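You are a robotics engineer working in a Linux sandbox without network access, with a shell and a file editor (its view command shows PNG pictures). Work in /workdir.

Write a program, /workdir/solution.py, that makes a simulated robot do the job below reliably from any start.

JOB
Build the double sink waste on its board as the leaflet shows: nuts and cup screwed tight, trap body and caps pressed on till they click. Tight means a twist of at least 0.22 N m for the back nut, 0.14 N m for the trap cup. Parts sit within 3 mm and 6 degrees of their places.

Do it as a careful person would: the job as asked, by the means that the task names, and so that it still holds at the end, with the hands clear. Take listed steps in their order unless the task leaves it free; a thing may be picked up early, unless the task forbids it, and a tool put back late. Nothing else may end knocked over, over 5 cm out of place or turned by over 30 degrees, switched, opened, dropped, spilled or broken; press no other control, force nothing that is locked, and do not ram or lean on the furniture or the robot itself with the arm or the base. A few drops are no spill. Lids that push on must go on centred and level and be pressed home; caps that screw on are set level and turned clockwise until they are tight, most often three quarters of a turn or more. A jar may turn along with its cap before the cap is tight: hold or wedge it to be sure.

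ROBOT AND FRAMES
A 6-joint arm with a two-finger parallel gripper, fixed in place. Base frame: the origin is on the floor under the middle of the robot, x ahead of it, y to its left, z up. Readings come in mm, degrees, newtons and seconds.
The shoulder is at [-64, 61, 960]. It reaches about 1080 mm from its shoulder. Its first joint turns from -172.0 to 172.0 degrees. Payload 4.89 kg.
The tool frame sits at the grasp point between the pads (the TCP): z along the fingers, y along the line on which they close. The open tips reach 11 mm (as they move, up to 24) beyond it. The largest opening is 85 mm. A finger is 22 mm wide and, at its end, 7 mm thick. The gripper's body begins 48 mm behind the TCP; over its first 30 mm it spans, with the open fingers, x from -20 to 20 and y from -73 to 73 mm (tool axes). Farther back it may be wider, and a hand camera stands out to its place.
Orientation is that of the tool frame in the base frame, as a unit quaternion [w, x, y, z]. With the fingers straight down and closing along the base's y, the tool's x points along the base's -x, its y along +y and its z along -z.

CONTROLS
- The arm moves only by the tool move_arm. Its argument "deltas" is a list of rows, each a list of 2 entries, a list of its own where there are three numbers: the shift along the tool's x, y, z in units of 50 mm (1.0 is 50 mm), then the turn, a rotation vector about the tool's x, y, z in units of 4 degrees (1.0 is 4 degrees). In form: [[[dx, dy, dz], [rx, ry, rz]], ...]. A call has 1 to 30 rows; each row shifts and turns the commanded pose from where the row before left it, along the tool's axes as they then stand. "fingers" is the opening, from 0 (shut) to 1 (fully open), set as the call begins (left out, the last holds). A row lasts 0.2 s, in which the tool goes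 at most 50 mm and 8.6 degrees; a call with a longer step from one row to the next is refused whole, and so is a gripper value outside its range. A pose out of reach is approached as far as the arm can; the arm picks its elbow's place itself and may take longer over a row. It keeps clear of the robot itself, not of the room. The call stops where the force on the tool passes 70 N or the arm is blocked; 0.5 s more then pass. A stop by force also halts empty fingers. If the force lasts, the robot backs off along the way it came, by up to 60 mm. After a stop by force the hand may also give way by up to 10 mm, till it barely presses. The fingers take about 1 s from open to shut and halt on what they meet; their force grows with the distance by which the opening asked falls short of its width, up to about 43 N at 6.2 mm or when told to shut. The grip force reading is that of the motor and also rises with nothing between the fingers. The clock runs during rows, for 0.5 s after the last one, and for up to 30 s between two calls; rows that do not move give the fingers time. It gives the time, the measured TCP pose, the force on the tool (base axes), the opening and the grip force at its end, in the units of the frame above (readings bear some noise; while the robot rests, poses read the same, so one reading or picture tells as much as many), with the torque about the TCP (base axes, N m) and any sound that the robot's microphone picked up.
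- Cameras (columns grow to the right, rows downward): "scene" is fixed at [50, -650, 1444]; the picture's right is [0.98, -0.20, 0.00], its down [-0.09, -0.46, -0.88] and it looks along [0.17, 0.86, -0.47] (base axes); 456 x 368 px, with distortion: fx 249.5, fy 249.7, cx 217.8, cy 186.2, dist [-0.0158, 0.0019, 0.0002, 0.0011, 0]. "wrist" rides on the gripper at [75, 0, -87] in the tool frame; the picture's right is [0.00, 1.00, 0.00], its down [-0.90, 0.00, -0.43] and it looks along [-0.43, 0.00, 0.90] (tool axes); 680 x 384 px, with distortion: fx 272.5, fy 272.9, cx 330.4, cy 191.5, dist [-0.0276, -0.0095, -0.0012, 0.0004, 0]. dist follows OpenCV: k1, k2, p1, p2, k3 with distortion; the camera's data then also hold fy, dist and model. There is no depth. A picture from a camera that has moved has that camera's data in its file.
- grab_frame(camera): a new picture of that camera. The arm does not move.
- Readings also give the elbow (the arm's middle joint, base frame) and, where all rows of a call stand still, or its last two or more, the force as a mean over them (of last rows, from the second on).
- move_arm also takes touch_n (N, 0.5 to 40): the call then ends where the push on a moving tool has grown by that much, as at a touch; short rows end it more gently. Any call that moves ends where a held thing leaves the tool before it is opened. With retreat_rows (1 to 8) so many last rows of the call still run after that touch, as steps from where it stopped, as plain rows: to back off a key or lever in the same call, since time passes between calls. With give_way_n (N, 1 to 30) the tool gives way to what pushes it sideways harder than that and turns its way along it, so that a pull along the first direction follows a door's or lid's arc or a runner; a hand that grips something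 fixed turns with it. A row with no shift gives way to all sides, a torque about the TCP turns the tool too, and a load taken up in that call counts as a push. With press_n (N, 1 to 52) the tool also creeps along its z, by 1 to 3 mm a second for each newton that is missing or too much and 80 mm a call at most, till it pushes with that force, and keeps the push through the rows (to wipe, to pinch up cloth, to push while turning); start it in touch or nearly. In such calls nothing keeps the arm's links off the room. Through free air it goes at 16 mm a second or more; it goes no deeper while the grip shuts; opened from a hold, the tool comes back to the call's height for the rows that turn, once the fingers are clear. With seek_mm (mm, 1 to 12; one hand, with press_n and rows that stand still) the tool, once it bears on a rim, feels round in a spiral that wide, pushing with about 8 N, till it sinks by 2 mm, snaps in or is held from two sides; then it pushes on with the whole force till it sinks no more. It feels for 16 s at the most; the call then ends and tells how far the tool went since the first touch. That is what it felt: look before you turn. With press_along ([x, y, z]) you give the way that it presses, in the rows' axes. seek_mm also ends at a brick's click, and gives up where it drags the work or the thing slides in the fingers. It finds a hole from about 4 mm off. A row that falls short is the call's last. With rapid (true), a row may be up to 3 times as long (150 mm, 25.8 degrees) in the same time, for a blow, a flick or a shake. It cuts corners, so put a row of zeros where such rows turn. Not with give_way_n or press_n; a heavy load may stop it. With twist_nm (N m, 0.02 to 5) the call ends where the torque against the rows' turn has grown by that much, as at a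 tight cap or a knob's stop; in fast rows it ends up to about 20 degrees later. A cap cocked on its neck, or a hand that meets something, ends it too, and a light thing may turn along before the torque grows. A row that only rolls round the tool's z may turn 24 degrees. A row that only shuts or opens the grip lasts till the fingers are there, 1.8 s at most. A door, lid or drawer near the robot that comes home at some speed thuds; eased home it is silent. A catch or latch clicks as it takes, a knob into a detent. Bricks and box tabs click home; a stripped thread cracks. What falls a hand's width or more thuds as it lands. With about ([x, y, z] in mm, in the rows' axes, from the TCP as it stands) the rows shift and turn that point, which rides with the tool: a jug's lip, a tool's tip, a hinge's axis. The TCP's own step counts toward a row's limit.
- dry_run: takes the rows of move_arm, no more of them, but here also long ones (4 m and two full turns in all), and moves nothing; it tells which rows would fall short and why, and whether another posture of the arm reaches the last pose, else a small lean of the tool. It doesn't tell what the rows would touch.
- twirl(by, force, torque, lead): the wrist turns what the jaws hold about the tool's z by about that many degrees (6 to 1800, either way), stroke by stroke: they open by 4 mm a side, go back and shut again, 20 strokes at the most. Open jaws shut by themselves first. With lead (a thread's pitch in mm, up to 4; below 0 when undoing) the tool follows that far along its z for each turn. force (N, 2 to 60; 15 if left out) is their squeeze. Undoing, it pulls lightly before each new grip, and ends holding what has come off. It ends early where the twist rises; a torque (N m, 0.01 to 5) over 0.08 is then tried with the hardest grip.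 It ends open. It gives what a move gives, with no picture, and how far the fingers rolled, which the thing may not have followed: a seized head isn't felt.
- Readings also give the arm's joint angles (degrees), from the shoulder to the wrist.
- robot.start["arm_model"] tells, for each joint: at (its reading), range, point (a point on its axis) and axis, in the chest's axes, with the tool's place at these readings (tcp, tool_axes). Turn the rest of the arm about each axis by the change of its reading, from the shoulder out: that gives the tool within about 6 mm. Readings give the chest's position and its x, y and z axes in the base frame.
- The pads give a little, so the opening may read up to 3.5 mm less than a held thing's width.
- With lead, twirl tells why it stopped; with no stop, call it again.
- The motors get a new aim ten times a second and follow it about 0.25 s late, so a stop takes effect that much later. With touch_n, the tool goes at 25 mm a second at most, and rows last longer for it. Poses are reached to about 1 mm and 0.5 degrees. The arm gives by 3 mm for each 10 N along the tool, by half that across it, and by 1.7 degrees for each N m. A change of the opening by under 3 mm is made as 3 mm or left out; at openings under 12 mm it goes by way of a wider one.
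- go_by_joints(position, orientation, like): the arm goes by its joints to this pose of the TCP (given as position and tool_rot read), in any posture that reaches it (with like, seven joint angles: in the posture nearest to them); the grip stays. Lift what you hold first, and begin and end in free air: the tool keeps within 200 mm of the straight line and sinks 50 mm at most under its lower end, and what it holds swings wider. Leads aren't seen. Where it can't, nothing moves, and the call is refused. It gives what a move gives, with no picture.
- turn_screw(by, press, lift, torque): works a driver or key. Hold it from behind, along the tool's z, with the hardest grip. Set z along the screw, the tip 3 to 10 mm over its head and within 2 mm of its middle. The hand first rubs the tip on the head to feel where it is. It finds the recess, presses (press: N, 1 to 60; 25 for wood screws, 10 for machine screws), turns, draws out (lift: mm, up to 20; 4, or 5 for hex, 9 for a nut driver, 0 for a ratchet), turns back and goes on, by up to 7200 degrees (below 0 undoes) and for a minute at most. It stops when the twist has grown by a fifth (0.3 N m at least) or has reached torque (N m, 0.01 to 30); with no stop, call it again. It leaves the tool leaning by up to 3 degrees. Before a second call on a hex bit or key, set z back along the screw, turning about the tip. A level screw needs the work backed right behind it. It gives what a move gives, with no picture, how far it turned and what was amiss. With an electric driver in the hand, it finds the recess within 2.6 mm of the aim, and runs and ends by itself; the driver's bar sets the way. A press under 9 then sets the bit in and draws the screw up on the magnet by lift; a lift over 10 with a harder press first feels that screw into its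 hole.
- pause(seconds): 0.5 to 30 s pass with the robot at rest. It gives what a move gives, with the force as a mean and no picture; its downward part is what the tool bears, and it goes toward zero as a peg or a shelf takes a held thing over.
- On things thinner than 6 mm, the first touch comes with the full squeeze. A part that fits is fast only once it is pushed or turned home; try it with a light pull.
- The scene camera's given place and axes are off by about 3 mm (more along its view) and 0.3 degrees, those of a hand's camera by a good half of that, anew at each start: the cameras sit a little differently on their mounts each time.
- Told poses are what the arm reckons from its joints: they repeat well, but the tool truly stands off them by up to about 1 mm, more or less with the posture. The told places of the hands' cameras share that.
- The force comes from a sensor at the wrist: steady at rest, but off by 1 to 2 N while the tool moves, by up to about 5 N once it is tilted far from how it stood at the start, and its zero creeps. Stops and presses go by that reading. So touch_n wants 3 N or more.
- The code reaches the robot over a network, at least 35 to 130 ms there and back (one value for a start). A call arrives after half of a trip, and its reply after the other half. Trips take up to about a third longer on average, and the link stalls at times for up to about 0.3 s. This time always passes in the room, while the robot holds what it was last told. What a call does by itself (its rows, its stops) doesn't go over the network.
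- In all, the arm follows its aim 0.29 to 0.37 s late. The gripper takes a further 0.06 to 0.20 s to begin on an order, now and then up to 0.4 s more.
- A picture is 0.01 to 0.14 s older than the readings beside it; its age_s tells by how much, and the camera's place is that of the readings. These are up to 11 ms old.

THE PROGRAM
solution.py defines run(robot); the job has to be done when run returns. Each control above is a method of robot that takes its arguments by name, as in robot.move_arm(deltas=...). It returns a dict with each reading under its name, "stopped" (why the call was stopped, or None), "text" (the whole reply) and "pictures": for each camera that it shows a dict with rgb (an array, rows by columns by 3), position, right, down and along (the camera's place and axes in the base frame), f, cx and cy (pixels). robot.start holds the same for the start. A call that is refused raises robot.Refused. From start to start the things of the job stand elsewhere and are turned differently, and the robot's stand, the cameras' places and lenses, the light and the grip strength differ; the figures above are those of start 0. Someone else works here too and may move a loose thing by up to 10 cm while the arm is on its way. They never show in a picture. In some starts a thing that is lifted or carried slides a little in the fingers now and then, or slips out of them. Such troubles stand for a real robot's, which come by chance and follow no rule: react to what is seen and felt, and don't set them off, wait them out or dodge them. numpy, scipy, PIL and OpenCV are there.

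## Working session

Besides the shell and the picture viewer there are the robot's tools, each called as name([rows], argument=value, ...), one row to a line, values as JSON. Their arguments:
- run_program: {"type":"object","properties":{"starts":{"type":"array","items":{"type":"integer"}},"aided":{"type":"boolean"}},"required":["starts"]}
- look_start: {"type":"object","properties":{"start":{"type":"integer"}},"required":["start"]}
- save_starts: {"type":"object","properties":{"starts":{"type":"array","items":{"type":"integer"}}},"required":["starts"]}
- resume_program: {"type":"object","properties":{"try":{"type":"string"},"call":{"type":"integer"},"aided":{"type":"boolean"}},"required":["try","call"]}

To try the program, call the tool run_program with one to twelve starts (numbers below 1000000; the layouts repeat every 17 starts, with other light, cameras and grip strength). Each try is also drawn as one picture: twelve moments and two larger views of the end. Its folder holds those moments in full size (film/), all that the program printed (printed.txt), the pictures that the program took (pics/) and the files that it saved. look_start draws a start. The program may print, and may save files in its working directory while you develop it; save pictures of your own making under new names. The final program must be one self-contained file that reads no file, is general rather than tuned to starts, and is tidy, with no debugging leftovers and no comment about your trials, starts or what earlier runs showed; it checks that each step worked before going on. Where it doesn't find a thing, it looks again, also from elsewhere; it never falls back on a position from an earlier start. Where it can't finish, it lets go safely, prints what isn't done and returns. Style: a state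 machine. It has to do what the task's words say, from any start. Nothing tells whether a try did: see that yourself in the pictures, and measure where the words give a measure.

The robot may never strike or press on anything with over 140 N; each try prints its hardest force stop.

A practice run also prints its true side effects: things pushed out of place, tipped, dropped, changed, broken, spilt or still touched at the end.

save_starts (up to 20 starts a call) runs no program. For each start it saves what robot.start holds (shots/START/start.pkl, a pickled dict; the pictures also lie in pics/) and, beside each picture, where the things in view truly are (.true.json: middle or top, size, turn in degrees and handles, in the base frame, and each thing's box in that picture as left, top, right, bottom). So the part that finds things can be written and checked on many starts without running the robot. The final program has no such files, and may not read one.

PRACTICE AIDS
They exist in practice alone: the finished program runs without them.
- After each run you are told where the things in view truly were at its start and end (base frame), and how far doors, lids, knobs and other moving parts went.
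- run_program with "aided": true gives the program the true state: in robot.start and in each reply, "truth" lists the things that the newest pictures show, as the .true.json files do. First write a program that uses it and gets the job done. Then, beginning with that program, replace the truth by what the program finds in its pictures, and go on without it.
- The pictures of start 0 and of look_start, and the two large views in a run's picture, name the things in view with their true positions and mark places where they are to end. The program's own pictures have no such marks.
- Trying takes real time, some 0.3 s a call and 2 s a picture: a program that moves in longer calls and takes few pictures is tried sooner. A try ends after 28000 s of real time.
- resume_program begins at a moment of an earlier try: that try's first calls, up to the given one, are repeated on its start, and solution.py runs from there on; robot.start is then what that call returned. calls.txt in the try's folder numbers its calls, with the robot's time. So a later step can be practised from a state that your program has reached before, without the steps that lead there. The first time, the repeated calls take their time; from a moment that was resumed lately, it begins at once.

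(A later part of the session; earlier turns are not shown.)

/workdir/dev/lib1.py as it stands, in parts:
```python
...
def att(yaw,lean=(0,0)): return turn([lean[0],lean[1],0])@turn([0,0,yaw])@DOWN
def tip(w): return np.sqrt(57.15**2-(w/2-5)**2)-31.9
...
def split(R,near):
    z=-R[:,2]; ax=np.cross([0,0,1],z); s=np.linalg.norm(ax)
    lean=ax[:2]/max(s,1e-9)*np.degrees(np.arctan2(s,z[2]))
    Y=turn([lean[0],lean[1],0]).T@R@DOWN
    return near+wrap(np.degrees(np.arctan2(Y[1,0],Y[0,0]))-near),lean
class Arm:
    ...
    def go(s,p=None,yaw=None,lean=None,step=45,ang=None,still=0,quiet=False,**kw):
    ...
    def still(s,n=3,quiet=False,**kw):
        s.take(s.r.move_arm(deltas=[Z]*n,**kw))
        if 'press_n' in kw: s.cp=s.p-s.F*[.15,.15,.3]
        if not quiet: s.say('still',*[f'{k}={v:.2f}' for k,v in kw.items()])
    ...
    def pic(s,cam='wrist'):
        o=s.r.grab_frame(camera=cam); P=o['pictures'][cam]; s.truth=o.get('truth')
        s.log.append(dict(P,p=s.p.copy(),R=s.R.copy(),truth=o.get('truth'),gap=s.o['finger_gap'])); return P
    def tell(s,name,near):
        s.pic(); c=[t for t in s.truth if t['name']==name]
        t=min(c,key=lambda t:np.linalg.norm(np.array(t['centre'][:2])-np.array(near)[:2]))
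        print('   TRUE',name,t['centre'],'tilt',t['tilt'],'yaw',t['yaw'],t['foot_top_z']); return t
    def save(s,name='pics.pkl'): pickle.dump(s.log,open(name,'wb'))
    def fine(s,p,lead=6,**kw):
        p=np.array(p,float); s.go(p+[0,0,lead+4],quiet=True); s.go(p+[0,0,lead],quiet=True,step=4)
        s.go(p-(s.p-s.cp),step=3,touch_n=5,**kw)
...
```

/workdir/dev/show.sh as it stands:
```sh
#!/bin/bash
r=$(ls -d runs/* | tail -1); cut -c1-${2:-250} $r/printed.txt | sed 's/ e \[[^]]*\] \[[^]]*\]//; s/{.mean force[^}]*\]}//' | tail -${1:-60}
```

resume_program(try="015_start19", call=253, aided=true)

```text
start 19: the program ran to its end; ended at 561 s after 49 calls; force stops 0; side effects: waste dip is still touched; picture: runs/016_start19/film.png
truly, at the start (base frame, mm): twin pipe middle [769.0, 387.0, 766.0], turned -85.0 degrees; gasket middle [553.0, 630.0, 724.0], turned -88.0 degrees; seal ring middle [569.0, 547.0, 724.0], turned -173.0 degrees; gasket middle [553.0, -62.0, 724.0], turned -94.0 degrees; seal ring middle [572.0, 93.0, 724.0], turned -67.0 degrees; dip tube middle [786.0, -50.0, 743.0], turned 33.0 degrees; back nut middle [512.0, 464.0, 727.0], turned 163.0 degrees; blanking cap middle [560.0, 312.0, 729.0], turned 20.0 degrees; back nut middle [531.0, 211.0, 727.0], turned -86.0 degrees; blanking cap middle [533.0, 385.0, 729.0], turned -99.0 degrees; trap body middle [754.0, 635.0, 754.0], turned -121.0 degrees; trap cup middle [669.0, -79.0, 744.0], turned -149.0 degrees
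truly, at the end (base frame, mm): twin pipe middle [661.0, 300.0, 821.0], turned -90.0 degrees; gasket middle [660.0, 410.0, 746.0], turned -91.0 degrees; seal ring middle [660.0, 410.0, 771.0], turned -173.0 degrees; gasket middle [660.0, 190.0, 746.0], turned -96.0 degrees; seal ring middle [660.0, 190.0, 771.0], turned -68.0 degrees; dip tube middle [660.0, 300.0, 900.0], turned 32.0 degrees; back nut middle [660.0, 410.0, 757.0], turned 154.0 degrees; blanking cap middle [660.0, 232.0, 855.0], turned 21.0 degrees; back nut middle [660.0, 190.0, 757.0], turned 106.0 degrees; blanking cap middle [661.0, 368.0, 855.0], turned -102.0 degrees; trap body middle [754.0, 635.0, 754.0], turned -121.0 degrees; trap cup middle [669.0, -79.0, 744.0], turned -149.0 degrees; leaflet middle [924.0, 213.0, 853.0], turned -89.0 degrees
0.3, -0.1, -0.3] Mz 0.03 g 0.0 27.0  
   TRUE trap body [754.0, 635.0, 754.0] tilt 0 yaw -121.0 [720.0, 788.0]
go 509.9 [735.6, 634.4, 825.8] y-28.2 F [-0.5, -0.4, -1.2] Mz 0.01 g 0.0 26.9  {'out of reach, approached as far as the arm can': 'row 1 (row 1: joint 3 at its end (1 is at the shoulder); short by 9.0 mm and 0.0 degrees)'}
go 511.8 [702.3, 606.8, 969.6] y-28.8 F [-0.3, 0.0, -0.7] Mz -0.01 g 0.0 26.4  
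go 514.8 [668.6, 298.5, 965.6] y1.6 F [0.1, -0.2, -0.2] Mz 0.02 g 0.0 26.9  
go 518.3 [660.8, 299.9, 950.3] y0.7 F [-0.1, 0.1, -0.3] Mz 0.02 g 0.0 26.7  
   TRUE trap body [754.0, 635.0, 754.0] tilt 0 yaw -121.0 [720.0, 788.0]
go 522.5 [660.4, 300.1, 917.8] y0.7 F [0.0, 0.3, -0.5] Mz 0.02 g 0.0 26.8  
   TRUE trap body [754.0, 635.0, 754.0] tilt 0 yaw -121.0 [720.0, 788.0]
go 523.6 [660.6, 300.1, 915.8] y0.7 F [-0.3, 0.1, 0.0] Mz 0.02 g 0.0 25.9  
go 524.6 [660.4, 300.1, 913.9] y0.2 F [-0.9, -0.2, -0.3] Mz 0.02 g 0.0 26.1  
go 525.6 [660.7, 300.3, 911.7] y0.2 F [-0.3, -0.2, -0.9] Mz 0.01 g 0.0 26.4  
go 526.5 [660.5, 300.1, 909.7] y0.2 F [-0.1, -0.6, 0.1] Mz 0.01 g 0.0 26.3  
go 527.5 [660.5, 300.2, 907.6] y0.2 F [-0.1, -0.5, -0.1] Mz 0.01 g 0.0 26.6  
go 528.5 [660.6, 300.1, 905.5] y0.2 F [0.0, -0.2, 0.4] Mz 0.0 g 0.0 26.8  
go 529.5 [660.8, 300.3, 904.1] y0.2 F [-0.2, -0.2, -0.5] Mz 0.0 g 0.0 26.1  
go 530.4 [660.6, 300.1, 901.9] y0.2 F [-0.1, -0.1, -0.1] Mz 0.0 g 0.0 26.2  
go 531.4 [660.8, 300.0, 899.8] y0.2 F [-0.1, -0.1, -0.3] Mz 0.0 g 0.0 26.6  
go 532.4 [660.8, 300.2, 897.8] y-0.2 F [-0.3, -0.3, -0.4] Mz 0.02 g 0.0 26.7  
go 533.4 [660.8, 300.1, 896.9] y-0.1 F [-0.4, -0.2, -0.2] Mz 0.02 g 0.0 27.1  
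   TRUE trap body [754.0, 635.0, 754.0] tilt 0 yaw -121.0 [720.0, 788.0]
go 534.5 [660.8, 300.1, 897.0] y-0.1 F [-0.3, -0.3, -0.1] Mz 0.02 g 0.0 26.7  
still fingers=0.76 536.6 [660.8, 300.1, 897.4] y-0.1 F [-0.6, 0.3, -0.6] Mz 0.01 g 65.5 0.1  
   TRUE trap body [754.0, 635.0, 754.0] tilt 0 yaw -121.0 [720.0, 788.0]
   TRUE dip tube [786.0, -50.0, 743.0] tilt 0 yaw 33.0 [720.0, 766.0]
go 545.5 [786.8, -49.6, 778.9] y-0.1 F [-0.3, -0.4, -0.3] Mz 0.01 g 45.6 0.0  
still fingers=0.00 547.1 [786.4, -50.1, 778.7] y-0.1 F [-0.2, 0.0, -0.2] Mz 0.0 g 27.7 33.3  
go 555.5 [660.4, 299.4, 982.2] y-0.1 F [-0.4, 0.3, -0.6] Mz 0.02 g 27.7 32.4  
   TRUE dip tube [660.0, 299.0, 946.0] tilt 0 yaw 32.0 [923.0, 969.0]
go 561.1 [660.6, 299.7, 935.6] y-0.1 F [0.0, 0.0, -0.4] Mz 0.02 g 27.7 33.6  
   TRUE dip tube [660.0, 300.0, 900.0] tilt 0 yaw 32.0 [877.0, 923.0]
```

```bash
cd /workdir && dev/show.sh 60
```

```text
go 500.3 [731.7, 608.2, 901.5] y-27.4 F [0.0, -0.4, -0.4] Mz 0.01 g 70.6 0.0  {'out of reach, approached as far as the arm can': 'row 7 (row 7: joint 3 at its end (1 is at the shoulder); short by 36.0 mm and 4.0 degrees)'}
   TRUE trap body [754.0, 635.0, 754.0] tilt 0 yaw -121.0 [720.0, 788.0]
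go 506.7 [735.8, 633.8, 818.7] y-28.2 F [-0.4, -0.3, -0.2] Mz 0.03 g 70.6 0.0  {'out of reach, approached as far as the arm can': 'row 7 (row 7: joint 3 at its end (1 is at the shoulder); short by 4.0 mm and 0.0 degrees)'}
still fingers=0.00 508.8 [735.6, 633.9, 818.5] y-28.2 F [-0.3, -0.1, -0.3] Mz 0.03 g 0.0 27.0  
   TRUE trap body [754.0, 635.0, 754.0] tilt 0 yaw -121.0 [720.0, 788.0]
go 509.9 [735.6, 634.4, 825.8] y-28.2 F [-0.5, -0.4, -1.2] Mz 0.01 g 0.0 26.9  {'out of reach, approached as far as the arm can': 'row 1 (row 1: joint 3 at its end (1 is at the shoulder); short by 9.0 mm and 0.0 degrees)'}
go 511.8 [702.3, 606.8, 969.6] y-28.8 F [-0.3, 0.0, -0.7] Mz -0.01 g 0.0 26.4  
go 514.8 [668.6, 298.5, 965.6] y1.6 F [0.1, -0.2, -0.2] Mz 0.02 g 0.0 26.9  
go 518.3 [660.8, 299.9, 950.3] y0.7 F [-0.1, 0.1, -0.3] Mz 0.02 g 0.0 26.7  
   TRUE trap body [754.0, 635.0, 754.0] tilt 0 yaw -121.0 [720.0, 788.0]
go 522.5 [660.4, 300.1, 917.8] y0.7 F [0.0, 0.3, -0.5] Mz 0.02 g 0.0 26.8  
   TRUE trap body [754.0, 635.0, 754.0] tilt 0 yaw -121.0 [720.0, 788.0]
go 523.6 [660.6, 300.1, 915.8] y0.7 F [-0.3, 0.1, 0.0] Mz 0.02 g 0.0 25.9  
go 524.6 [660.4, 300.1, 913.9] y0.2 F [-0.9, -0.2, -0.3] Mz 0.02 g 0.0 26.1  
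go 525.6 [660.7, 300.3, 911.7] y0.2 F [-0.3, -0.2, -0.9] Mz 0.01 g 0.0 26.4  
go 526.5 [660.5, 300.1, 909.7] y0.2 F [-0.1, -0.6, 0.1] Mz 0.01 g 0.0 26.3  
go 527.5 [660.5, 300.2, 907.6] y0.2 F [-0.1, -0.5, -0.1] Mz 0.01 g 0.0 26.6  
go 528.5 [660.6, 300.1, 905.5] y0.2 F [0.0, -0.2, 0.4] Mz 0.0 g 0.0 26.8  
go 529.5 [660.8, 300.3, 904.1] y0.2 F [-0.2, -0.2, -0.5] Mz 0.0 g 0.0 26.1  
go 530.4 [660.6, 300.1, 901.9] y0.2 F [-0.1, -0.1, -0.1] Mz 0.0 g 0.0 26.2  
go 531.4 [660.8, 300.0, 899.8] y0.2 F [-0.1, -0.1, -0.3] Mz 0.0 g 0.0 26.6  
go 532.4 [660.8, 300.2, 897.8] y-0.2 F [-0.3, -0.3, -0.4] Mz 0.02 g 0.0 26.7  
go 533.4 [660.8, 300.1, 896.9] y-0.1 F [-0.4, -0.2, -0.2] Mz 0.02 g 0.0 27.1  
   TRUE trap body [754.0, 635.0, 754.0] tilt 0 yaw -121.0 [720.0, 788.0]
go 534.5 [660.8, 300.1, 897.0] y-0.1 F [-0.3, -0.3, -0.1] Mz 0.02 g 0.0 26.7  
still fingers=0.76 536.6 [660.8, 300.1, 897.4] y-0.1 F [-0.6, 0.3, -0.6] Mz 0.01 g 65.5 0.1  
   TRUE trap body [754.0, 635.0, 754.0] tilt 0 yaw -121.0 [720.0, 788.0]
   TRUE dip tube [786.0, -50.0, 743.0] tilt 0 yaw 33.0 [720.0, 766.0]
go 545.5 [786.8, -49.6, 778.9] y-0.1 F [-0.3, -0.4, -0.3] Mz 0.01 g 45.6 0.0  
still fingers=0.00 547.1 [786.4, -50.1, 778.7] y-0.1 F [-0.2, 0.0, -0.2] Mz 0.0 g 27.7 33.3  
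go 555.5 [660.4, 299.4, 982.2] y-0.1 F [-0.4, 0.3, -0.6] Mz 0.02 g 27.7 32.4  
   TRUE dip tube [660.0, 299.0, 946.0] tilt 0 yaw 32.0 [923.0, 969.0]
go 561.1 [660.6, 299.7, 935.6] y-0.1 F [0.0, 0.0, -0.4] Mz 0.02 g 27.7 33.6  
   TRUE dip tube [660.0, 300.0, 900.0] tilt 0 yaw 32.0 [877.0, 923.0]
```

```bash
cd /workdir && python3 - <<'E'
import pickle,numpy as np
for s in (0,2,9):
    d=pickle.load(open(f'shots/{s}/start.pkl','rb'))
    print(s,[k for k in d])
    m=d['arm_model']
    if s!=2:
      print(m)
    print(d['chest position'],d['chest axes'],d['joint angles'],d['position'],d['tool_rot'])
E
cat > /tmp/lay.py <<'E'
import json,numpy as np,glob
for s in range(17):
    T={}
    L=[]
    for f in glob.glob(f'/workdir/shots/{s}/pics/*.true.json'):
        for t in json.load(open(f))['things']:
            k=(t['name'],tuple(t['centre']))
            if k not in T: T[k]=t
    print(s,len(T),' '.join(f"{t['name'].split()[-1][:4]}({t['centre'][0]:.0f},{t['centre'][1]:.0f}|{np.hypot(t['centre'][0]-60,t['centre'][1]):.0f})" for t in sorted(T.values(),key=lambda t:t['name'])))
E
python3 /tmp/lay.py
```

```text
0 ['stopped', 'text', 'time_s', 'position', 'tool_rot', 'force', 'moment', 'finger_gap', 'finger_force', 'joint angles', 'elbow', 'chest position', 'chest axes', 'pictures', 'arm_model']
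{'at': [63.72, 4.92, 0.0, 95.35, 100.26, 90.05, 63.85], 'range': [[-170.0, 170.0], [-95.0, 112.0], [0.0, 0.0], [2.0, 164.0], [-66.0, 273.0], [-170.0, 170.0], [-175.0, 175.0]], 'point': [[60.0, 0.0, 0.0], [-63.7, 61.1, 0.0], [-63.7, 61.1, 0.0], [69.9, 35.8, 423.4], [240.6, 381.6, 353.5], [126.8, 437.9, 353.5], [171.1, 527.5, 253.5]], 'axis': [[0.0, 0.0, 1.0], [-0.8966, 0.4427, 0.0], [0.0, 0.0, 0.0], [-0.8966, 0.4427, 0.0], [0.8966, -0.4427, 0.0], [-0.4427, -0.8966, 0.0003], [0.0006, -0.0006, -1.0]], 'slides': [False, False, False, False, False, False, False], 'tcp': [171.2, 527.4, 111.5], 'tool_axes': [[-1.0, 0.0022, -0.0006], [0.0022, 1.0, -0.0006], [0.0006, -0.0006, -1.0]]}
[0.1, 0.2, 960.1] [[1.0, 0.0, 0.0], [0.0, 1.0, 0.0], [0.0, 0.0, 1.0]] [63.7, 4.9, 0.0, 95.4, 100.3, 90.0, 63.8] [171.2, 527.2, 1071.6] [0.0, 0.001, 1.0, 0.0]
2 ['stopped', 'text', 'time_s', 'position', 'tool_rot', 'force', 'moment', 'finger_gap', 'finger_force', 'joint angles', 'elbow', 'chest position', 'chest axes', 'pictures', 'arm_model']
[0.1, -0.0, 960.0] [[1.0, 0.0, 0.0], [0.0, 1.0, 0.0], [0.0, 0.0, 1.0]] [4.6, 7.9, 0.0, 91.9, 99.9, 90.0, 4.6] [592.6, 176.9, 1072.4] [0.001, 0.0, 1.0, 0.0]
9 ['stopped', 'text', 'time_s', 'position', 'tool_rot', 'force', 'moment', 'finger_gap', 'finger_force', 'joint angles', 'elbow', 'chest position', 'chest axes', 'pictures', 'arm_model']
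{'at': [-55.6, -9.65, 0.0, 115.67, 106.04, 90.01, -55.6], 'range': [[-170.0, 170.0], [-95.0, 112.0], [0.0, 0.0], [2.0, 164.0], [-66.0, 273.0], [-170.0, 170.0], [-175.0, 175.0]], 'point': [[60.0, 0.0, 0.0], [173.9, 78.0, 0.0], [173.9, 78.0, 0.0], [25.5, 62.7, 419.0], [238.4, -248.2, 310.8], [343.2, -176.4, 310.8], [399.7, -259.0, 210.8]], 'axis': [[0.0, 0.0, 1.0], [0.8251, 0.5649, 0.0], [0.0, 0.0, 0.0], [0.8251, 0.5649, 0.0], [-0.8251, -0.5649, 0.0], [-0.5649, 0.8251, -0.0003], [0.0, -0.0003, -1.0]], 'slides': [False, False, False, False, False, False, False], 'tcp': [399.7, -259.0, 68.8], 'tool_axes': [[-1.0, 0.0, 0.0], [0.0, 1.0, -0.0003], [0.0, -0.0003, -1.0]]}
[-0.1, -0.1, 959.8] [[1.0, 0.0, 0.0], [0.0, 1.0, 0.0], [0.0, 0.0, 1.0]] [-55.6, -9.6, 0.0, 115.7, 106.0, 90.0, -55.6] [399.6, -258.9, 1029.0] [0.0, 0.0, 1.0, 0.0]
0 12 nut(597,719|897) nut(592,93|540) cap(572,500|716) cap(672,143|628) tube(745,224|721) gask(577,579|776) gask(548,332|590) ring(516,422|621) ring(528,249|530) body(751,634|938) cup(830,121|779) pipe(774,421|829)
1 12 nut(686,565|843) nut(774,122|724) cap(621,426|704) cap(575,535|743) tube(612,249|606) gask(705,644|911) gask(635,87|582) ring(568,660|833) ring(607,176|575) body(818,648|997) cup(831,3|771) pipe(818,317|822)
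2 13 nut(512,464|648) nut(531,211|516) cap(560,312|589) cap(533,385|610) tube(786,-50|728) gask(553,630|800) gask(553,-62|497) leaf(924,213|890) ring(569,547|747) ring(572,93|520) body(754,635|941) cup(669,-79|614) pipe(769,387|808)
3 12 nut(612,459|718) nut(790,-123|740) cap(549,292|570) cap(605,217|587) tube(558,-56|501) gask(588,139|546) gask(805,-23|745) ring(722,561|868) ring(566,43|508) body(854,478|927) cup(666,-40|607) pipe(824,246|803)
4 12 nut(680,606|867) nut(814,-27|754) cap(610,148|570) cap(703,450|785) tube(800,86|745) gask(599,540|763) gask(601,386|665) ring(578,245|573) ring(708,-73|652) body(786,511|888) cup(918,-11|858) pipe(821,256|803)
5 12 nut(602,537|763) nut(826,-60|768) cap(446,313|497) cap(691,25|631) tube(490,233|489) gask(478,422|594) gask(645,-105|594) ring(512,531|697) ring(471,88|420) body(771,553|901) cup(616,7|556) pipe(724,231|703)
6 12 nut(782,633|960) nut(557,86|504) cap(505,170|476) cap(719,185|684) tube(830,32|771) gask(722,536|852) gask(782,-51|724) ring(448,457|599) ring(507,286|531) body(595,679|864) cup(681,65|624) pipe(605,365|656)
7 12 nut(700,586|868) nut(637,-20|577) cap(630,323|655) cap(634,401|700) tube(877,-1|817) gask(601,541|765) gask(692,100|640) ring(650,725|935) ring(581,189|554) body(822,671|1015) cup(762,9|702) pipe(865,415|906)
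8 12 nut(749,522|864) nut(829,37|770) cap(527,156|492) cap(581,100|531) tube(750,64|693) gask(578,360|631) gask(776,-63|719) ring(623,512|761) ring(593,201|570) body(724,653|931) cup(572,-10|512) pipe(828,265|812)
9 12 nut(771,-402|817) nut(140,-718|722) cap(388,-474|576) cap(568,-245|564) tube(237,-593|619) gask(719,-189|686) gask(294,-503|555) ring(443,-388|545) ring(238,-766|786) body(621,-346|659) cup(402,-740|815) pipe(587,-568|775)
10 12 nut(721,648|926) nut(552,57|495) cap(574,423|666) cap(610,335|644) tube(629,102|578) gask(717,782|1021) gask(583,545|755) ring(560,650|820) ring(717,118|668) body(869,677|1055) cup(840,174|799) pipe(835,399|872)
11 12 nut(790,456|861) nut(632,284|639) cap(674,125|627) cap(791,-63|734) tube(719,-161|678) gask(674,620|873) gask(701,-33|642) ring(580,433|677) ring(622,-39|563) body(930,589|1051) cup(890,52|832) pipe(879,242|854)
12 12 nut(793,706|1018) nut(841,-24|781) cap(673,445|757) cap(629,519|770) tube(837,163|794) gask(624,359|669) gask(763,160|721) ring(878,586|1006) ring(645,224|626) body(678,750|972) cup(645,88|592) pipe(880,390|908)
13 12 nut(743,631|930) nut(748,-111|697) cap(492,353|558) cap(715,0|655) tube(650,-23|590) gask(572,647|825) gask(547,418|642) ring(622,513|761) ring(527,282|546) body(532,522|704) cup(772,202|740) pipe(734,405|786)
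14 12 nut(804,423|856) nut(799,-174|759) cap(722,426|787) cap(640,-146|598) tube(772,-100|719) gask(597,373|654) gask(588,219|572) ring(571,556|755) ring(576,64|520) body(789,553|915) cup(779,-15|719) pipe(823,225|795)
15 12 nut(531,409|624) nut(816,-2|756) cap(482,495|650) cap(555,549|739) tube(708,-34|649) gask(682,593|859) gask(521,201|503) ring(601,663|856) ring(569,-28|510) body(823,558|945) cup(543,108|495) pipe(757,284|753)
16 12 nut(827,637|997) nut(603,107|553) cap(641,452|736) cap(602,194|576) tube(572,26|513) gask(564,406|647) gask(795,58|737) ring(743,564|886) ring(892,37|833) body(638,522|779) cup(697,73|641) pipe(818,306|817)
```

```bash
cd /workdir && cat dev/lib1.py > solution.py && cat >> solution.py <<'E'
def run(robot):
    a=Arm(robot); M=WM+[0.5,0]
    S=np.array([741.4,642.5]); az=53.3; th=40; yaw=az-180
    lean=th*np.array([np.sin(np.radians(az)),-np.cos(np.radians(az))]); R=att(yaw,lean)
    corner=R@[-11,0,tip(51)]; G=np.array([*S,779])-corner; print(corner,G)
    a.go([640,520,940],yaw=yaw,lean=lean,fingers=70/85)
    a.go(G+[0,0,50]); a.tell('trap body',S); print(a.o['joint angles'])
    a.fine(G); a.still(2,fingers=0); a.tell('trap body',S); a.pic('scene')
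    a.go(G+[0,0,30],step=15); S2=np.array([600,600]); G2=np.array([*S2,779])-corner
    a.go(G2+[0,0,30],step=30); a.tell('trap body',S2); a.go(G2-[0,0,3],step=3,touch_n=4); a.still(2,fingers=70/85); a.go(G2+[0,0,60]); t=a.tell('trap body',S2)
    o=np.radians(t['yaw']+90); S=np.array(t['centre'][:2])-14.5*np.array([np.cos(o),np.sin(o)])
    a.go([*S,880],yaw=t['yaw']+90,lean=(0,0))
    a.go([*S,830],quiet=True); a.fine([*S,777+tip(51)]); a.still(2,fingers=0); a.tell('trap body',S)
    a.go([*S,850],step=20); a.go([*S,970],step=30); a.go([*M,970],yaw=0,step=30); a.fine([*M,952]); a.tell('trap body',M); a.pic('scene')
    a.go(a.cp-[0,0,32],step=2,touch_n=4); a.tell('trap body',M)
    for k in range(10):
        a.go(a.cp-[0,0,2],step=2)
        if a.F[2]>35 or a.o.get('heard'): break
    a.tell('trap body',M)
    a.save()
E
```

```text
(no output)
```

resume_program(try="015_start19", call=253, aided=true)

```text
start 19: the program ran to its end; ended at 548 s after 40 calls; force stops 0; side effects: waste trap is still touched; picture: runs/017_start19/film.png
truly, at the start (base frame, mm): twin pipe middle [769.0, 387.0, 766.0], turned -85.0 degrees; gasket middle [553.0, 630.0, 724.0], turned -88.0 degrees; seal ring middle [569.0, 547.0, 724.0], turned -173.0 degrees; gasket middle [553.0, -62.0, 724.0], turned -94.0 degrees; seal ring middle [572.0, 93.0, 724.0], turned -67.0 degrees; dip tube middle [786.0, -50.0, 743.0], turned 33.0 degrees; back nut middle [512.0, 464.0, 727.0], turned 163.0 degrees; blanking cap middle [560.0, 312.0, 729.0], turned 20.0 degrees; back nut middle [531.0, 211.0, 727.0], turned -86.0 degrees; blanking cap middle [533.0, 385.0, 729.0], turned -99.0 degrees; trap body middle [754.0, 635.0, 754.0], turned -121.0 degrees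; trap cup middle [669.0, -79.0, 744.0], turned -149.0 degrees
truly, at the end (base frame, mm): twin pipe middle [661.0, 300.0, 821.0], turned -90.0 degrees; gasket middle [660.0, 410.0, 746.0], turned -91.0 degrees; seal ring middle [660.0, 410.0, 771.0], turned -173.0 degrees; gasket middle [660.0, 190.0, 746.0], turned -96.0 degrees; seal ring middle [660.0, 190.0, 771.0], turned -68.0 degrees; dip tube middle [786.0, -50.0, 743.0], turned 33.0 degrees; back nut middle [660.0, 410.0, 757.0], turned 154.0 degrees; blanking cap middle [661.0, 232.0, 855.0], turned 21.0 degrees; back nut middle [660.0, 190.0, 757.0], turned 106.0 degrees; blanking cap middle [661.0, 368.0, 855.0], turned -102.0 degrees; trap body middle [676.0, 300.0, 880.0], turned -89.0 degrees; trap cup middle [669.0, -79.0, 744.0], turned -149.0 degrees; leaflet middle [924.0, 213.0, 853.0], turned -89.0 degrees
0 [720.0, 788.0]
[31.3, 57.5, 0.0, 65.0, 159.9, 76.0, 162.7]
go 507.0 [738.0, 638.5, 803.8] y-126.7 F [-0.7, -1.4, -0.4] Mz 0.03 g 70.6 0.0  {'the forearm leant on something, up to 5 N': ''}
still fingers=0.00 508.8 [738.5, 638.8, 804.1] y-126.6 F [-0.9, -1.5, -0.2] Mz 0.02 g 49.5 32.3  {'the forearm leant on something, up to 8 N': ''}
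   TRUE trap body [754.0, 636.0, 754.0] tilt 0 yaw -121.0 [720.0, 788.0]
go 510.2 [738.0, 638.2, 832.4] y-126.7 F [-1.1, -1.3, -1.4] Mz -0.01 g 49.5 31.9  {'the forearm leant on something, up to 8 N': ''}
go 512.0 [597.2, 596.1, 832.1] y-126.6 F [-1.1, -1.4, -1.4] Mz -0.02 g 49.5 31.2  
   TRUE trap body [613.0, 593.0, 782.0] tilt 0 yaw -121.0 [748.0, 816.0]
go 515.1 [596.8, 596.3, 804.1] y-126.8 F [-1.0, -1.5, 0.5] Mz 0.01 g 49.5 31.8 stopped in row 11: TOUCH 
still fingers=0.82 516.7 [596.8, 596.3, 804.1] y-126.8 F [-1.3, -1.6, -0.1] Mz 0.0 g 69.8 0.2  
go 517.8 [596.8, 596.2, 862.7] y-126.6 F [-1.6, -1.4, -0.8] Mz -0.05 g 69.8 0.1  
   TRUE trap body [612.0, 594.0, 754.0] tilt 0 yaw -121.0 [720.0, 788.0]
go 521.4 [599.5, 602.1, 880.2] y-31.1 F [0.1, -0.2, -0.6] Mz 0.02 g 69.8 0.0  
go 526.0 [599.4, 601.2, 798.1] y-31.2 F [-0.2, 0.1, -0.3] Mz 0.03 g 69.8 0.1  
still fingers=0.00 527.8 [599.3, 601.3, 798.2] y-31.2 F [-0.2, 0.0, -0.8] Mz 0.01 g 49.1 32.3  
   TRUE trap body [612.0, 593.0, 754.0] tilt 0 yaw -121.0 [720.0, 788.0]
go 529.3 [599.4, 602.2, 850.3] y-31.2 F [-0.2, 0.4, -1.3] Mz 0.0 g 49.1 32.3  
go 530.9 [599.8, 601.8, 969.6] y-31.2 F [0.2, 0.1, -1.2] Mz 0.01 g 49.1 32.1  
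go 534.0 [661.1, 300.1, 970.5] y-0.2 F [0.0, -0.2, -1.1] Mz 0.02 g 49.1 32.3  
go 537.5 [660.0, 300.2, 952.5] y0.2 F [-0.4, 0.2, -0.9] Mz 0.0 g 49.1 32.4  
   TRUE trap body [675.0, 300.0, 908.0] tilt 0 yaw -90.0 [874.0, 942.0]
go 541.5 [660.2, 300.4, 925.5] y0.2 F [-0.4, -0.2, 0.1] Mz 0.01 g 49.1 32.4 stopped in row 16: TOUCH 
   TRUE trap body [675.0, 301.0, 881.0] tilt 0 yaw -90.0 [847.0, 916.0]
go 542.6 [660.2, 300.4, 925.4] y0.2 F [-0.9, -0.4, 3.5] Mz 0.01 g 49.1 32.2  
go 543.5 [660.3, 300.4, 925.3] y0.2 F [-1.4, -0.5, 7.8] Mz 0.0 g 49.1 32.4  
go 544.6 [660.5, 300.4, 925.3] y0.2 F [-1.6, -0.9, 12.0] Mz 0.0 g 49.1 32.4  
go 545.5 [661.1, 300.3, 925.5] y0.2 F [-2.7, -1.0, 15.5] Mz 0.01 g 49.1 32.0  
go 546.5 [660.9, 300.3, 925.4] y0.2 F [-1.8, -0.7, 17.7] Mz 0.0 g 49.1 32.2  
go 547.5 [660.6, 300.2, 924.3] y0.2 F [-3.7, -1.0, 22.3] Mz 0.03 g 49.1 32.8  {'heard': 'snap'}
   TRUE trap body [676.0, 300.0, 880.0] tilt 0 yaw -89.0 [846.0, 914.0]
```

```bash
cd /workdir && dev/show.sh 60 | head -24
```

```text
[  3.20279078   4.29687347 -23.49980414] [738.19720922 638.20312653 802.49980414]
go 502.2 [640.5, 519.5, 940.0] y-126.7 F [-0.9, -2.0, -0.3] Mz 0.05 g 70.6 0.1  
go 503.8 [738.7, 637.5, 851.6] y-126.6 F [-0.9, -1.8, -0.3] Mz 0.03 g 70.6 0.0  
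   TRUE trap body [754.0, 635.0, 754.0] tilt 0 yaw -121.0 [720.0, 788.0]
[31.3, 57.5, 0.0, 65.0, 159.9, 76.0, 162.7]
go 507.0 [738.0, 638.5, 803.8] y-126.7 F [-0.7, -1.4, -0.4] Mz 0.03 g 70.6 0.0  {'the forearm leant on something, up to 5 N': ''}
still fingers=0.00 508.8 [738.5, 638.8, 804.1] y-126.6 F [-0.9, -1.5, -0.2] Mz 0.02 g 49.5 32.3  {'the forearm leant on something, up to 8 N': ''}
   TRUE trap body [754.0, 636.0, 754.0] tilt 0 yaw -121.0 [720.0, 788.0]
go 510.2 [738.0, 638.2, 832.4] y-126.7 F [-1.1, -1.3, -1.4] Mz -0.01 g 49.5 31.9  {'the forearm leant on something, up to 8 N': ''}
go 512.0 [597.2, 596.1, 832.1] y-126.6 F [-1.1, -1.4, -1.4] Mz -0.02 g 49.5 31.2  
   TRUE trap body [613.0, 593.0, 782.0] tilt 0 yaw -121.0 [748.0, 816.0]
go 515.1 [596.8, 596.3, 804.1] y-126.8 F [-1.0, -1.5, 0.5] Mz 0.01 g 49.5 31.8 stopped in row 11: TOUCH 
still fingers=0.82 516.7 [596.8, 596.3, 804.1] y-126.8 F [-1.3, -1.6, -0.1] Mz 0.0 g 69.8 0.2  
go 517.8 [596.8, 596.2, 862.7] y-126.6 F [-1.6, -1.4, -0.8] Mz -0.05 g 69.8 0.1  
   TRUE trap body [612.0, 594.0, 754.0] tilt 0 yaw -121.0 [720.0, 788.0]
go 521.4 [599.5, 602.1, 880.2] y-31.1 F [0.1, -0.2, -0.6] Mz 0.02 g 69.8 0.0  
go 526.0 [599.4, 601.2, 798.1] y-31.2 F [-0.2, 0.1, -0.3] Mz 0.03 g 69.8 0.1  
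still fingers=0.00 527.8 [599.3, 601.3, 798.2] y-31.2 F [-0.2, 0.0, -0.8] Mz 0.01 g 49.1 32.3  
   TRUE trap body [612.0, 593.0, 754.0] tilt 0 yaw -121.0 [720.0, 788.0]
go 529.3 [599.4, 602.2, 850.3] y-31.2 F [-0.2, 0.4, -1.3] Mz 0.0 g 49.1 32.3  
go 530.9 [599.8, 601.8, 969.6] y-31.2 F [0.2, 0.1, -1.2] Mz 0.01 g 49.1 32.1  
go 534.0 [661.1, 300.1, 970.5] y-0.2 F [0.0, -0.2, -1.1] Mz 0.02 g 49.1 32.3  
go 537.5 [660.0, 300.2, 952.5] y0.2 F [-0.4, 0.2, -0.9] Mz 0.0 g 49.1 32.4  
   TRUE trap body [675.0, 300.0, 908.0] tilt 0 yaw -90.0 [874.0, 942.0]
```

```bash
cd /workdir && tail -1 runs/017_start19/calls.txt && cat dev/lib1.py > solution.py && cat >> solution.py <<'E'
def run(robot):
    a=Arm(robot); M=WM+[0.7,0.3]
    a.cp=a.p.copy(); a.cp[2]-=6; a.go(a.p+[0,0,0.5]);
    a.still(2,fingers=65/85); a.go([*M,980],quiet=True); a.tell('trap body',M)
    S=(786,-50)
    a.go([*S,980],fingers=45/85,quiet=True); a.go([*S,830],quiet=True); t=a.tell('dip tube',S); S=t['centre'][:2]
    a.fine([*S,754+tip(28)]); a.still(2,fingers=0)
    a.go([*S,990],step=30,quiet=True); a.go([*M,990],quiet=True); a.fine([*M,978]); a.tell('dip tube',M)
    a.go(a.cp-[0,0,45],step=2,touch_n=4); a.tell('dip tube',M)
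    for k in range(2):
        a.go(a.cp-[0,0,2],step=2)
    a.tell('dip tube',M); a.go(a.p+[0,0,0.5]); a.still(2,fingers=45/85); a.go([*M,1000],quiet=True); a.tell('dip tube',M)
    S=(669,-79)
    a.go([*S,1000],fingers=74/85,quiet=True); a.go([*S,830],quiet=True); t=a.tell('trap cup',S); S=t['centre'][:2]
    a.fine([*S,745+tip(58)],lead=20); a.still(2,fingers=0)
    a.go([*S,1000],step=30,quiet=True); a.go([*M,1000],yaw=150,quiet=True); a.fine([*M,970]); a.tell('trap cup',M)
    a.go(a.cp-[0,0,30],step=2,touch_n=4); a.tell('trap cup',M)
    a.save()
E
```

```text
293 547.6 s grab_frame
```

resume_program(try="017_start19", call=293, aided=true)

```text
start 19: the program ran to its end; ended at 603 s after 41 calls; force stops 0; side effects: waste cup is still touched; picture: runs/018_start19/film.png
truly, at the start (base frame, mm): twin pipe middle [769.0, 387.0, 766.0], turned -85.0 degrees; gasket middle [553.0, 630.0, 724.0], turned -88.0 degrees; seal ring middle [569.0, 547.0, 724.0], turned -173.0 degrees; gasket middle [553.0, -62.0, 724.0], turned -94.0 degrees; seal ring middle [572.0, 93.0, 724.0], turned -67.0 degrees; dip tube middle [786.0, -50.0, 743.0], turned 33.0 degrees; back nut middle [512.0, 464.0, 727.0], turned 163.0 degrees; blanking cap middle [560.0, 312.0, 729.0], turned 20.0 degrees; back nut middle [531.0, 211.0, 727.0], turned -86.0 degrees; blanking cap middle [533.0, 385.0, 729.0], turned -99.0 degrees; trap body middle [754.0, 635.0, 754.0], turned -121.0 degrees; trap cup middle [669.0, -79.0, 744.0], turned -149.0 degrees
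truly, at the end (base frame, mm): twin pipe middle [660.0, 301.0, 821.0], turned -90.0 degrees; gasket middle [660.0, 410.0, 746.0], turned -91.0 degrees; seal ring middle [660.0, 410.0, 771.0], turned -173.0 degrees; gasket middle [660.0, 190.0, 746.0], turned -96.0 degrees; seal ring middle [660.0, 190.0, 771.0], turned -67.0 degrees; back nut middle [660.0, 410.0, 757.0], turned 154.0 degrees; blanking cap middle [660.0, 233.0, 855.0], turned 21.0 degrees; back nut middle [660.0, 190.0, 757.0], turned 106.0 degrees; blanking cap middle [660.0, 369.0, 855.0], turned -102.0 degrees; trap body middle [674.0, 301.0, 880.0], turned -89.0 degrees; trap cup middle [660.0, 301.0, 934.0], turned 0.0 degrees; leaflet middle [924.0, 213.0, 853.0], turned -89.0 degrees
go 548.6 [660.5, 300.1, 924.4] y0.3 F [-0.6, -0.2, 6.8] Mz 0.03 g 49.1 32.7  
still fingers=0.76 551.2 [660.4, 300.1, 924.4] y0.3 F [-0.4, -0.2, -0.6] Mz 0.01 g 65.1 0.0  
   TRUE trap body [675.0, 300.0, 880.0] tilt 0 yaw -89.0 [846.0, 914.0]
   TRUE dip tube [786.0, -50.0, 743.0] tilt 0 yaw 33.0 [720.0, 766.0]
go 559.9 [785.8, -50.1, 778.8] y0.3 F [-0.1, 0.1, 0.1] Mz 0.02 g 45.2 0.1  
still fingers=0.00 561.7 [785.7, -50.3, 778.6] y0.3 F [-0.2, -0.2, -0.7] Mz 0.01 g 27.7 33.0  
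go 569.8 [660.5, 300.3, 978.5] y0.3 F [-0.4, 0.2, -0.6] Mz 0.01 g 27.7 33.0  
   TRUE dip tube [661.0, 300.0, 943.0] tilt 0 yaw 33.0 [920.0, 966.0]
go 573.6 [660.5, 300.4, 952.9] y0.3 F [-0.4, 0.0, 0.8] Mz 0.02 g 27.7 33.0 stopped in row 16: TOUCH 
   TRUE dip tube [661.0, 300.0, 917.0] tilt 0 yaw 33.0 [894.0, 940.0]
go 574.7 [660.5, 300.1, 952.9] y0.3 F [-0.9, -1.1, 4.6] Mz 0.0 g 27.7 32.7  
go 575.7 [660.6, 300.1, 952.9] y0.2 F [-1.2, -0.7, 8.1] Mz 0.0 g 27.7 32.9  
   TRUE dip tube [661.0, 300.0, 917.0] tilt 0 yaw 32.0 [894.0, 940.0]
go 576.8 [660.6, 300.1, 953.0] y0.3 F [-0.5, -0.2, 0.3] Mz 0.01 g 27.7 32.8  
still fingers=0.53 578.3 [660.6, 300.1, 953.0] y0.3 F [-0.6, 0.2, 0.0] Mz 0.0 g 44.9 0.2  
   TRUE dip tube [661.0, 301.0, 917.0] tilt 0 yaw 32.0 [894.0, 940.0]
   TRUE trap cup [669.0, -79.0, 744.0] tilt 0 yaw -149.0 [720.0, 769.0]
go 588.0 [669.1, -79.5, 765.4] y0.3 F [-0.3, -0.1, 0.0] Mz 0.02 g 74.1 0.1  
still fingers=0.00 589.8 [669.1, -79.5, 765.6] y0.3 F [-0.2, -0.2, 0.0] Mz 0.01 g 58.5 31.8  
go 600.4 [660.2, 300.5, 970.3] y149.7 F [-0.4, 0.1, -0.7] Mz 0.03 g 58.5 32.1  
   TRUE trap cup [660.0, 301.0, 949.0] tilt 0 yaw 0.0 [925.0, 974.0]
go 603.2 [660.2, 300.7, 954.9] y149.7 F [-0.3, -0.4, 0.7] Mz 0.01 g 58.5 32.2 stopped in row 11: TOUCH 
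   TRUE trap cup [660.0, 301.0, 934.0] tilt 0 yaw 0.0 [909.0, 958.0]
```

```bash
cd /workdir && dev/show.sh 60 | head -14
```

```text
go 548.6 [660.5, 300.1, 924.4] y0.3 F [-0.6, -0.2, 6.8] Mz 0.03 g 49.1 32.7  
still fingers=0.76 551.2 [660.4, 300.1, 924.4] y0.3 F [-0.4, -0.2, -0.6] Mz 0.01 g 65.1 0.0  
   TRUE trap body [675.0, 300.0, 880.0] tilt 0 yaw -89.0 [846.0, 914.0]
   TRUE dip tube [786.0, -50.0, 743.0] tilt 0 yaw 33.0 [720.0, 766.0]
go 559.9 [785.8, -50.1, 778.8] y0.3 F [-0.1, 0.1, 0.1] Mz 0.02 g 45.2 0.1  
still fingers=0.00 561.7 [785.7, -50.3, 778.6] y0.3 F [-0.2, -0.2, -0.7] Mz 0.01 g 27.7 33.0  
go 569.8 [660.5, 300.3, 978.5] y0.3 F [-0.4, 0.2, -0.6] Mz 0.01 g 27.7 33.0  
   TRUE dip tube [661.0, 300.0, 943.0] tilt 0 yaw 33.0 [920.0, 966.0]
go 573.6 [660.5, 300.4, 952.9] y0.3 F [-0.4, 0.0, 0.8] Mz 0.02 g 27.7 33.0 stopped in row 16: TOUCH 
   TRUE dip tube [661.0, 300.0, 917.0] tilt 0 yaw 33.0 [894.0, 940.0]
go 574.7 [660.5, 300.1, 952.9] y0.3 F [-0.9, -1.1, 4.6] Mz 0.0 g 27.7 32.7  
go 575.7 [660.6, 300.1, 952.9] y0.2 F [-1.2, -0.7, 8.1] Mz 0.0 g 27.7 32.9  
   TRUE dip tube [661.0, 300.0, 917.0] tilt 0 yaw 32.0 [894.0, 940.0]
go 576.8 [660.6, 300.1, 953.0] y0.3 F [-0.5, -0.2, 0.3] Mz 0.01 g 27.7 32.8  
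```

```bash
cd /workdir && tail -1 runs/018_start19/calls.txt && cat dev/lib1.py > solution.py && cat >> solution.py <<'E'
def run(robot):
    a=Arm(robot); M=a.p[:2].copy(); a.cp[2]-=.5
    for k in range(6):
        for y in (80,10,-60,-130):
            o=a.go(yaw=y,ang=8,twist_nm=0.1,press_n=4)
            if o['stopped']: break
        a.tell('trap cup',M); a.tell('trap body',M)
        if o['stopped']: break
        a.still(2,fingers=70/85); a.go([*M,a.p[2]],yaw=150,ang=20,quiet=True); a.still(2,fingers=0)
    for k in range(8):
        a.go(yaw=a.myaw-3 if k==0 else a.goal[0]-3,ang=2.6); a.tell('trap body',M)
        if abs(a.o['moment'][2])>.4: break
    a.tell('trap cup',M)
    a.save()
E
```

```text
334 603.3 s grab_frame
```

resume_program(try="018_start19", call=334, aided=true)

```text
start 19: the program ran to its end; ended at 675 s after 46 calls; force stops 0; side effects: waste cup is still touched; picture: runs/019_start19/film.png
truly, at the start (base frame, mm): twin pipe middle [769.0, 387.0, 766.0], turned -85.0 degrees; gasket middle [553.0, 630.0, 724.0], turned -88.0 degrees; seal ring middle [569.0, 547.0, 724.0], turned -173.0 degrees; gasket middle [553.0, -62.0, 724.0], turned -94.0 degrees; seal ring middle [572.0, 93.0, 724.0], turned -67.0 degrees; dip tube middle [786.0, -50.0, 743.0], turned 33.0 degrees; back nut middle [512.0, 464.0, 727.0], turned 163.0 degrees; blanking cap middle [560.0, 312.0, 729.0], turned 20.0 degrees; back nut middle [531.0, 211.0, 727.0], turned -86.0 degrees; blanking cap middle [533.0, 385.0, 729.0], turned -99.0 degrees; trap body middle [754.0, 635.0, 754.0], turned -121.0 degrees; trap cup middle [669.0, -79.0, 744.0], turned -149.0 degrees
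truly, at the end (base frame, mm): twin pipe middle [660.0, 300.0, 821.0], turned -90.0 degrees; gasket middle [660.0, 410.0, 746.0], turned -91.0 degrees; seal ring middle [660.0, 410.0, 771.0], turned -173.0 degrees; gasket middle [660.0, 190.0, 746.0], turned -96.0 degrees; back nut middle [660.0, 410.0, 757.0], turned 154.0 degrees; blanking cap middle [660.0, 232.0, 855.0], turned 21.0 degrees; back nut middle [660.0, 190.0, 757.0], turned 106.0 degrees; blanking cap middle [660.0, 368.0, 855.0], turned -102.0 degrees; trap body middle [675.0, 300.0, 880.0], turned -90.0 degrees; trap cup middle [660.0, 300.0, 927.0], turned -1.0 degrees; leaflet middle [924.0, 213.0, 853.0], turned -89.0 degrees
 930.0] tilt 0 yaw 160.0 [906.0, 955.0]
   TRUE trap body [674.0, 301.0, 880.0] tilt 0 yaw -89.0 [846.0, 914.0]
still fingers=0.82 634.2 [660.1, 300.2, 950.3] y-129.9 F [-0.2, -0.2, -0.2] Mz 0.01 g 71.0 0.0  
still fingers=0.00 639.5 [659.9, 300.3, 950.2] y149.9 F [-0.3, -0.5, -0.5] Mz 0.01 g 58.5 32.3  
go 642.5 [660.5, 300.7, 949.9] y80.1 F [-0.8, -0.4, 3.9] Mz 0.04 g 58.5 32.7  
go 645.1 [660.4, 300.3, 949.5] y10.3 F [-0.4, 0.4, 3.8] Mz 0.04 g 58.5 32.4  
go 647.6 [660.3, 300.0, 948.8] y-59.9 F [-0.8, 0.1, 3.9] Mz 0.05 g 58.5 33.0  
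go 650.2 [660.4, 300.1, 948.4] y-129.8 F [-0.9, -0.1, 3.4] Mz 0.03 g 58.5 32.7  
   TRUE trap cup [660.0, 300.0, 928.0] tilt 0 yaw -120.0 [904.0, 953.0]
   TRUE trap body [675.0, 301.0, 880.0] tilt 0 yaw -90.0 [846.0, 914.0]
still fingers=0.82 652.4 [660.3, 300.1, 948.4] y-129.9 F [-0.4, 0.1, 0.0] Mz 0.0 g 70.6 0.1  
still fingers=0.00 657.8 [660.4, 299.9, 948.0] y150.3 F [-0.5, -0.3, -0.2] Mz 0.0 g 58.1 32.4  
go 660.4 [660.4, 300.0, 947.5] y80.0 F [-1.2, -0.3, 3.5] Mz 0.03 g 58.1 31.7  
go 662.9 [660.5, 300.3, 947.0] y9.9 F [-1.2, -0.6, 4.0] Mz 0.04 g 58.1 32.5  
go 665.5 [660.5, 300.5, 946.5] y-60.3 F [-0.9, -0.3, 4.3] Mz 0.04 g 58.1 32.6  
go 666.9 [660.4, 300.3, 946.3] y-76.0 F [-1.0, 0.0, 0.3] Mz -0.15 g 58.1 32.5 stopped in row 4: the torque grew by the amount asked; the commanded pose is now the measured one 
   TRUE trap cup [660.0, 300.0, 927.0] tilt 0 yaw 14.0 [902.0, 952.0]
   TRUE trap body [675.0, 301.0, 880.0] tilt 0 yaw -89.0 [846.0, 914.0]
go 668.3 [660.3, 300.3, 946.3] y-78.1 F [-0.7, -0.4, -0.3] Mz 0.21 g 58.1 32.5  
   TRUE trap body [675.0, 300.0, 880.0] tilt 0 yaw -90.0 [846.0, 914.0]
go 669.6 [660.3, 300.3, 946.3] y-81.4 F [-0.5, -0.4, -0.4] Mz 0.22 g 58.1 32.4  
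   TRUE trap body [674.0, 300.0, 880.0] tilt 0 yaw -90.0 [846.0, 914.0]
go 670.9 [660.3, 300.3, 946.3] y-84.6 F [-0.6, -0.3, -0.3] Mz 0.26 g 58.1 32.2  
   TRUE trap body [674.0, 300.0, 880.0] tilt 0 yaw -90.0 [846.0, 914.0]
go 672.2 [660.3, 300.3, 946.3] y-87.7 F [-0.4, 0.4, -0.6] Mz 0.26 g 58.1 31.9  
   TRUE trap body [674.0, 300.0, 880.0] tilt 0 yaw -90.0 [846.0, 914.0]
go 673.5 [660.5, 300.3, 946.3] y-90.6 F [-0.9, -0.4, -0.5] Mz 0.28 g 58.1 32.3  
   TRUE trap body [675.0, 300.0, 880.0] tilt 0 yaw -90.0 [846.0, 914.0]
go 674.7 [660.5, 300.5, 946.3] y-92.1 F [-1.0, -0.3, -0.3] Mz 1.25 g 58.1 32.7  
   TRUE trap body [675.0, 300.0, 880.0] tilt 0 yaw -90.0 [846.0, 914.0]
   TRUE trap cup [660.0, 300.0, 927.0] tilt 0 yaw -1.0 [902.0, 951.0]
```

```bash
cd /workdir && dev/show.sh 100 | head -30
```

```text
go 606.7 [660.2, 300.4, 954.6] y80.3 F [-1.1, 0.0, 4.3] Mz 0.06 g 58.5 32.9  
go 609.3 [660.1, 300.5, 954.1] y10.3 F [-0.7, -0.7, 4.0] Mz 0.05 g 58.5 32.4  
go 611.9 [660.2, 300.7, 953.6] y-59.9 F [-0.3, 0.0, 2.7] Mz 0.04 g 58.5 32.1  
go 614.5 [660.2, 300.6, 953.1] y-129.9 F [-0.4, -0.3, 2.6] Mz 0.04 g 58.5 32.7  
   TRUE trap cup [660.0, 301.0, 932.0] tilt 0 yaw 80.0 [907.0, 957.0]
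   TRUE trap body [674.0, 301.0, 880.0] tilt 0 yaw -89.0 [846.0, 914.0]
still fingers=0.82 616.3 [660.2, 300.6, 952.1] y-130.0 F [-0.3, 0.4, 0.3] Mz 0.02 g 69.8 0.0  
still fingers=0.00 621.6 [660.1, 300.3, 952.1] y150.1 F [-0.6, 0.1, -0.4] Mz 0.0 g 58.1 32.7  
go 624.2 [660.2, 300.3, 951.6] y80.1 F [-1.0, -0.3, 3.8] Mz 0.02 g 58.1 32.5  
go 626.8 [660.3, 300.0, 951.2] y10.2 F [0.1, 1.0, 3.0] Mz 0.05 g 58.1 32.5  
go 629.4 [660.3, 300.1, 950.8] y-59.7 F [-0.7, 0.8, 4.3] Mz 0.04 g 58.1 32.2  
go 632.0 [660.1, 300.1, 950.3] y-129.9 F [-0.6, -0.3, 4.0] Mz 0.03 g 58.1 32.6  
   TRUE trap cup [660.0, 300.0, 930.0] tilt 0 yaw 160.0 [906.0, 955.0]
   TRUE trap body [674.0, 301.0, 880.0] tilt 0 yaw -89.0 [846.0, 914.0]
still fingers=0.82 634.2 [660.1, 300.2, 950.3] y-129.9 F [-0.2, -0.2, -0.2] Mz 0.01 g 71.0 0.0  
still fingers=0.00 639.5 [659.9, 300.3, 950.2] y149.9 F [-0.3, -0.5, -0.5] Mz 0.01 g 58.5 32.3  
go 642.5 [660.5, 300.7, 949.9] y80.1 F [-0.8, -0.4, 3.9] Mz 0.04 g 58.5 32.7  
go 645.1 [660.4, 300.3, 949.5] y10.3 F [-0.4, 0.4, 3.8] Mz 0.04 g 58.5 32.4  
go 647.6 [660.3, 300.0, 948.8] y-59.9 F [-0.8, 0.1, 3.9] Mz 0.05 g 58.5 33.0  
go 650.2 [660.4, 300.1, 948.4] y-129.8 F [-0.9, -0.1, 3.4] Mz 0.03 g 58.5 32.7  
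   TRUE trap cup [660.0, 300.0, 928.0] tilt 0 yaw -120.0 [904.0, 953.0]
   TRUE trap body [675.0, 301.0, 880.0] tilt 0 yaw -90.0 [846.0, 914.0]
still fingers=0.82 652.4 [660.3, 300.1, 948.4] y-129.9 F [-0.4, 0.1, 0.0] Mz 0.0 g 70.6 0.1  
still fingers=0.00 657.8 [660.4, 299.9, 948.0] y150.3 F [-0.5, -0.3, -0.2] Mz 0.0 g 58.1 32.4  
go 660.4 [660.4, 300.0, 947.5] y80.0 F [-1.2, -0.3, 3.5] Mz 0.03 g 58.1 31.7  
go 662.9 [660.5, 300.3, 947.0] y9.9 F [-1.2, -0.6, 4.0] Mz 0.04 g 58.1 32.5  
go 665.5 [660.5, 300.5, 946.5] y-60.3 F [-0.9, -0.3, 4.3] Mz 0.04 g 58.1 32.6  
go 666.9 [660.4, 300.3, 946.3] y-76.0 F [-1.0, 0.0, 0.3] Mz -0.15 g 58.1 32.5 stopped in row 4: the torque grew by the amount asked; the commanded pose is now the measured one 
   TRUE trap cup [660.0, 300.0, 927.0] tilt 0 yaw 14.0 [902.0, 952.0]
   TRUE trap body [675.0, 301.0, 880.0] tilt 0 yaw -89.0 [846.0, 914.0]
```

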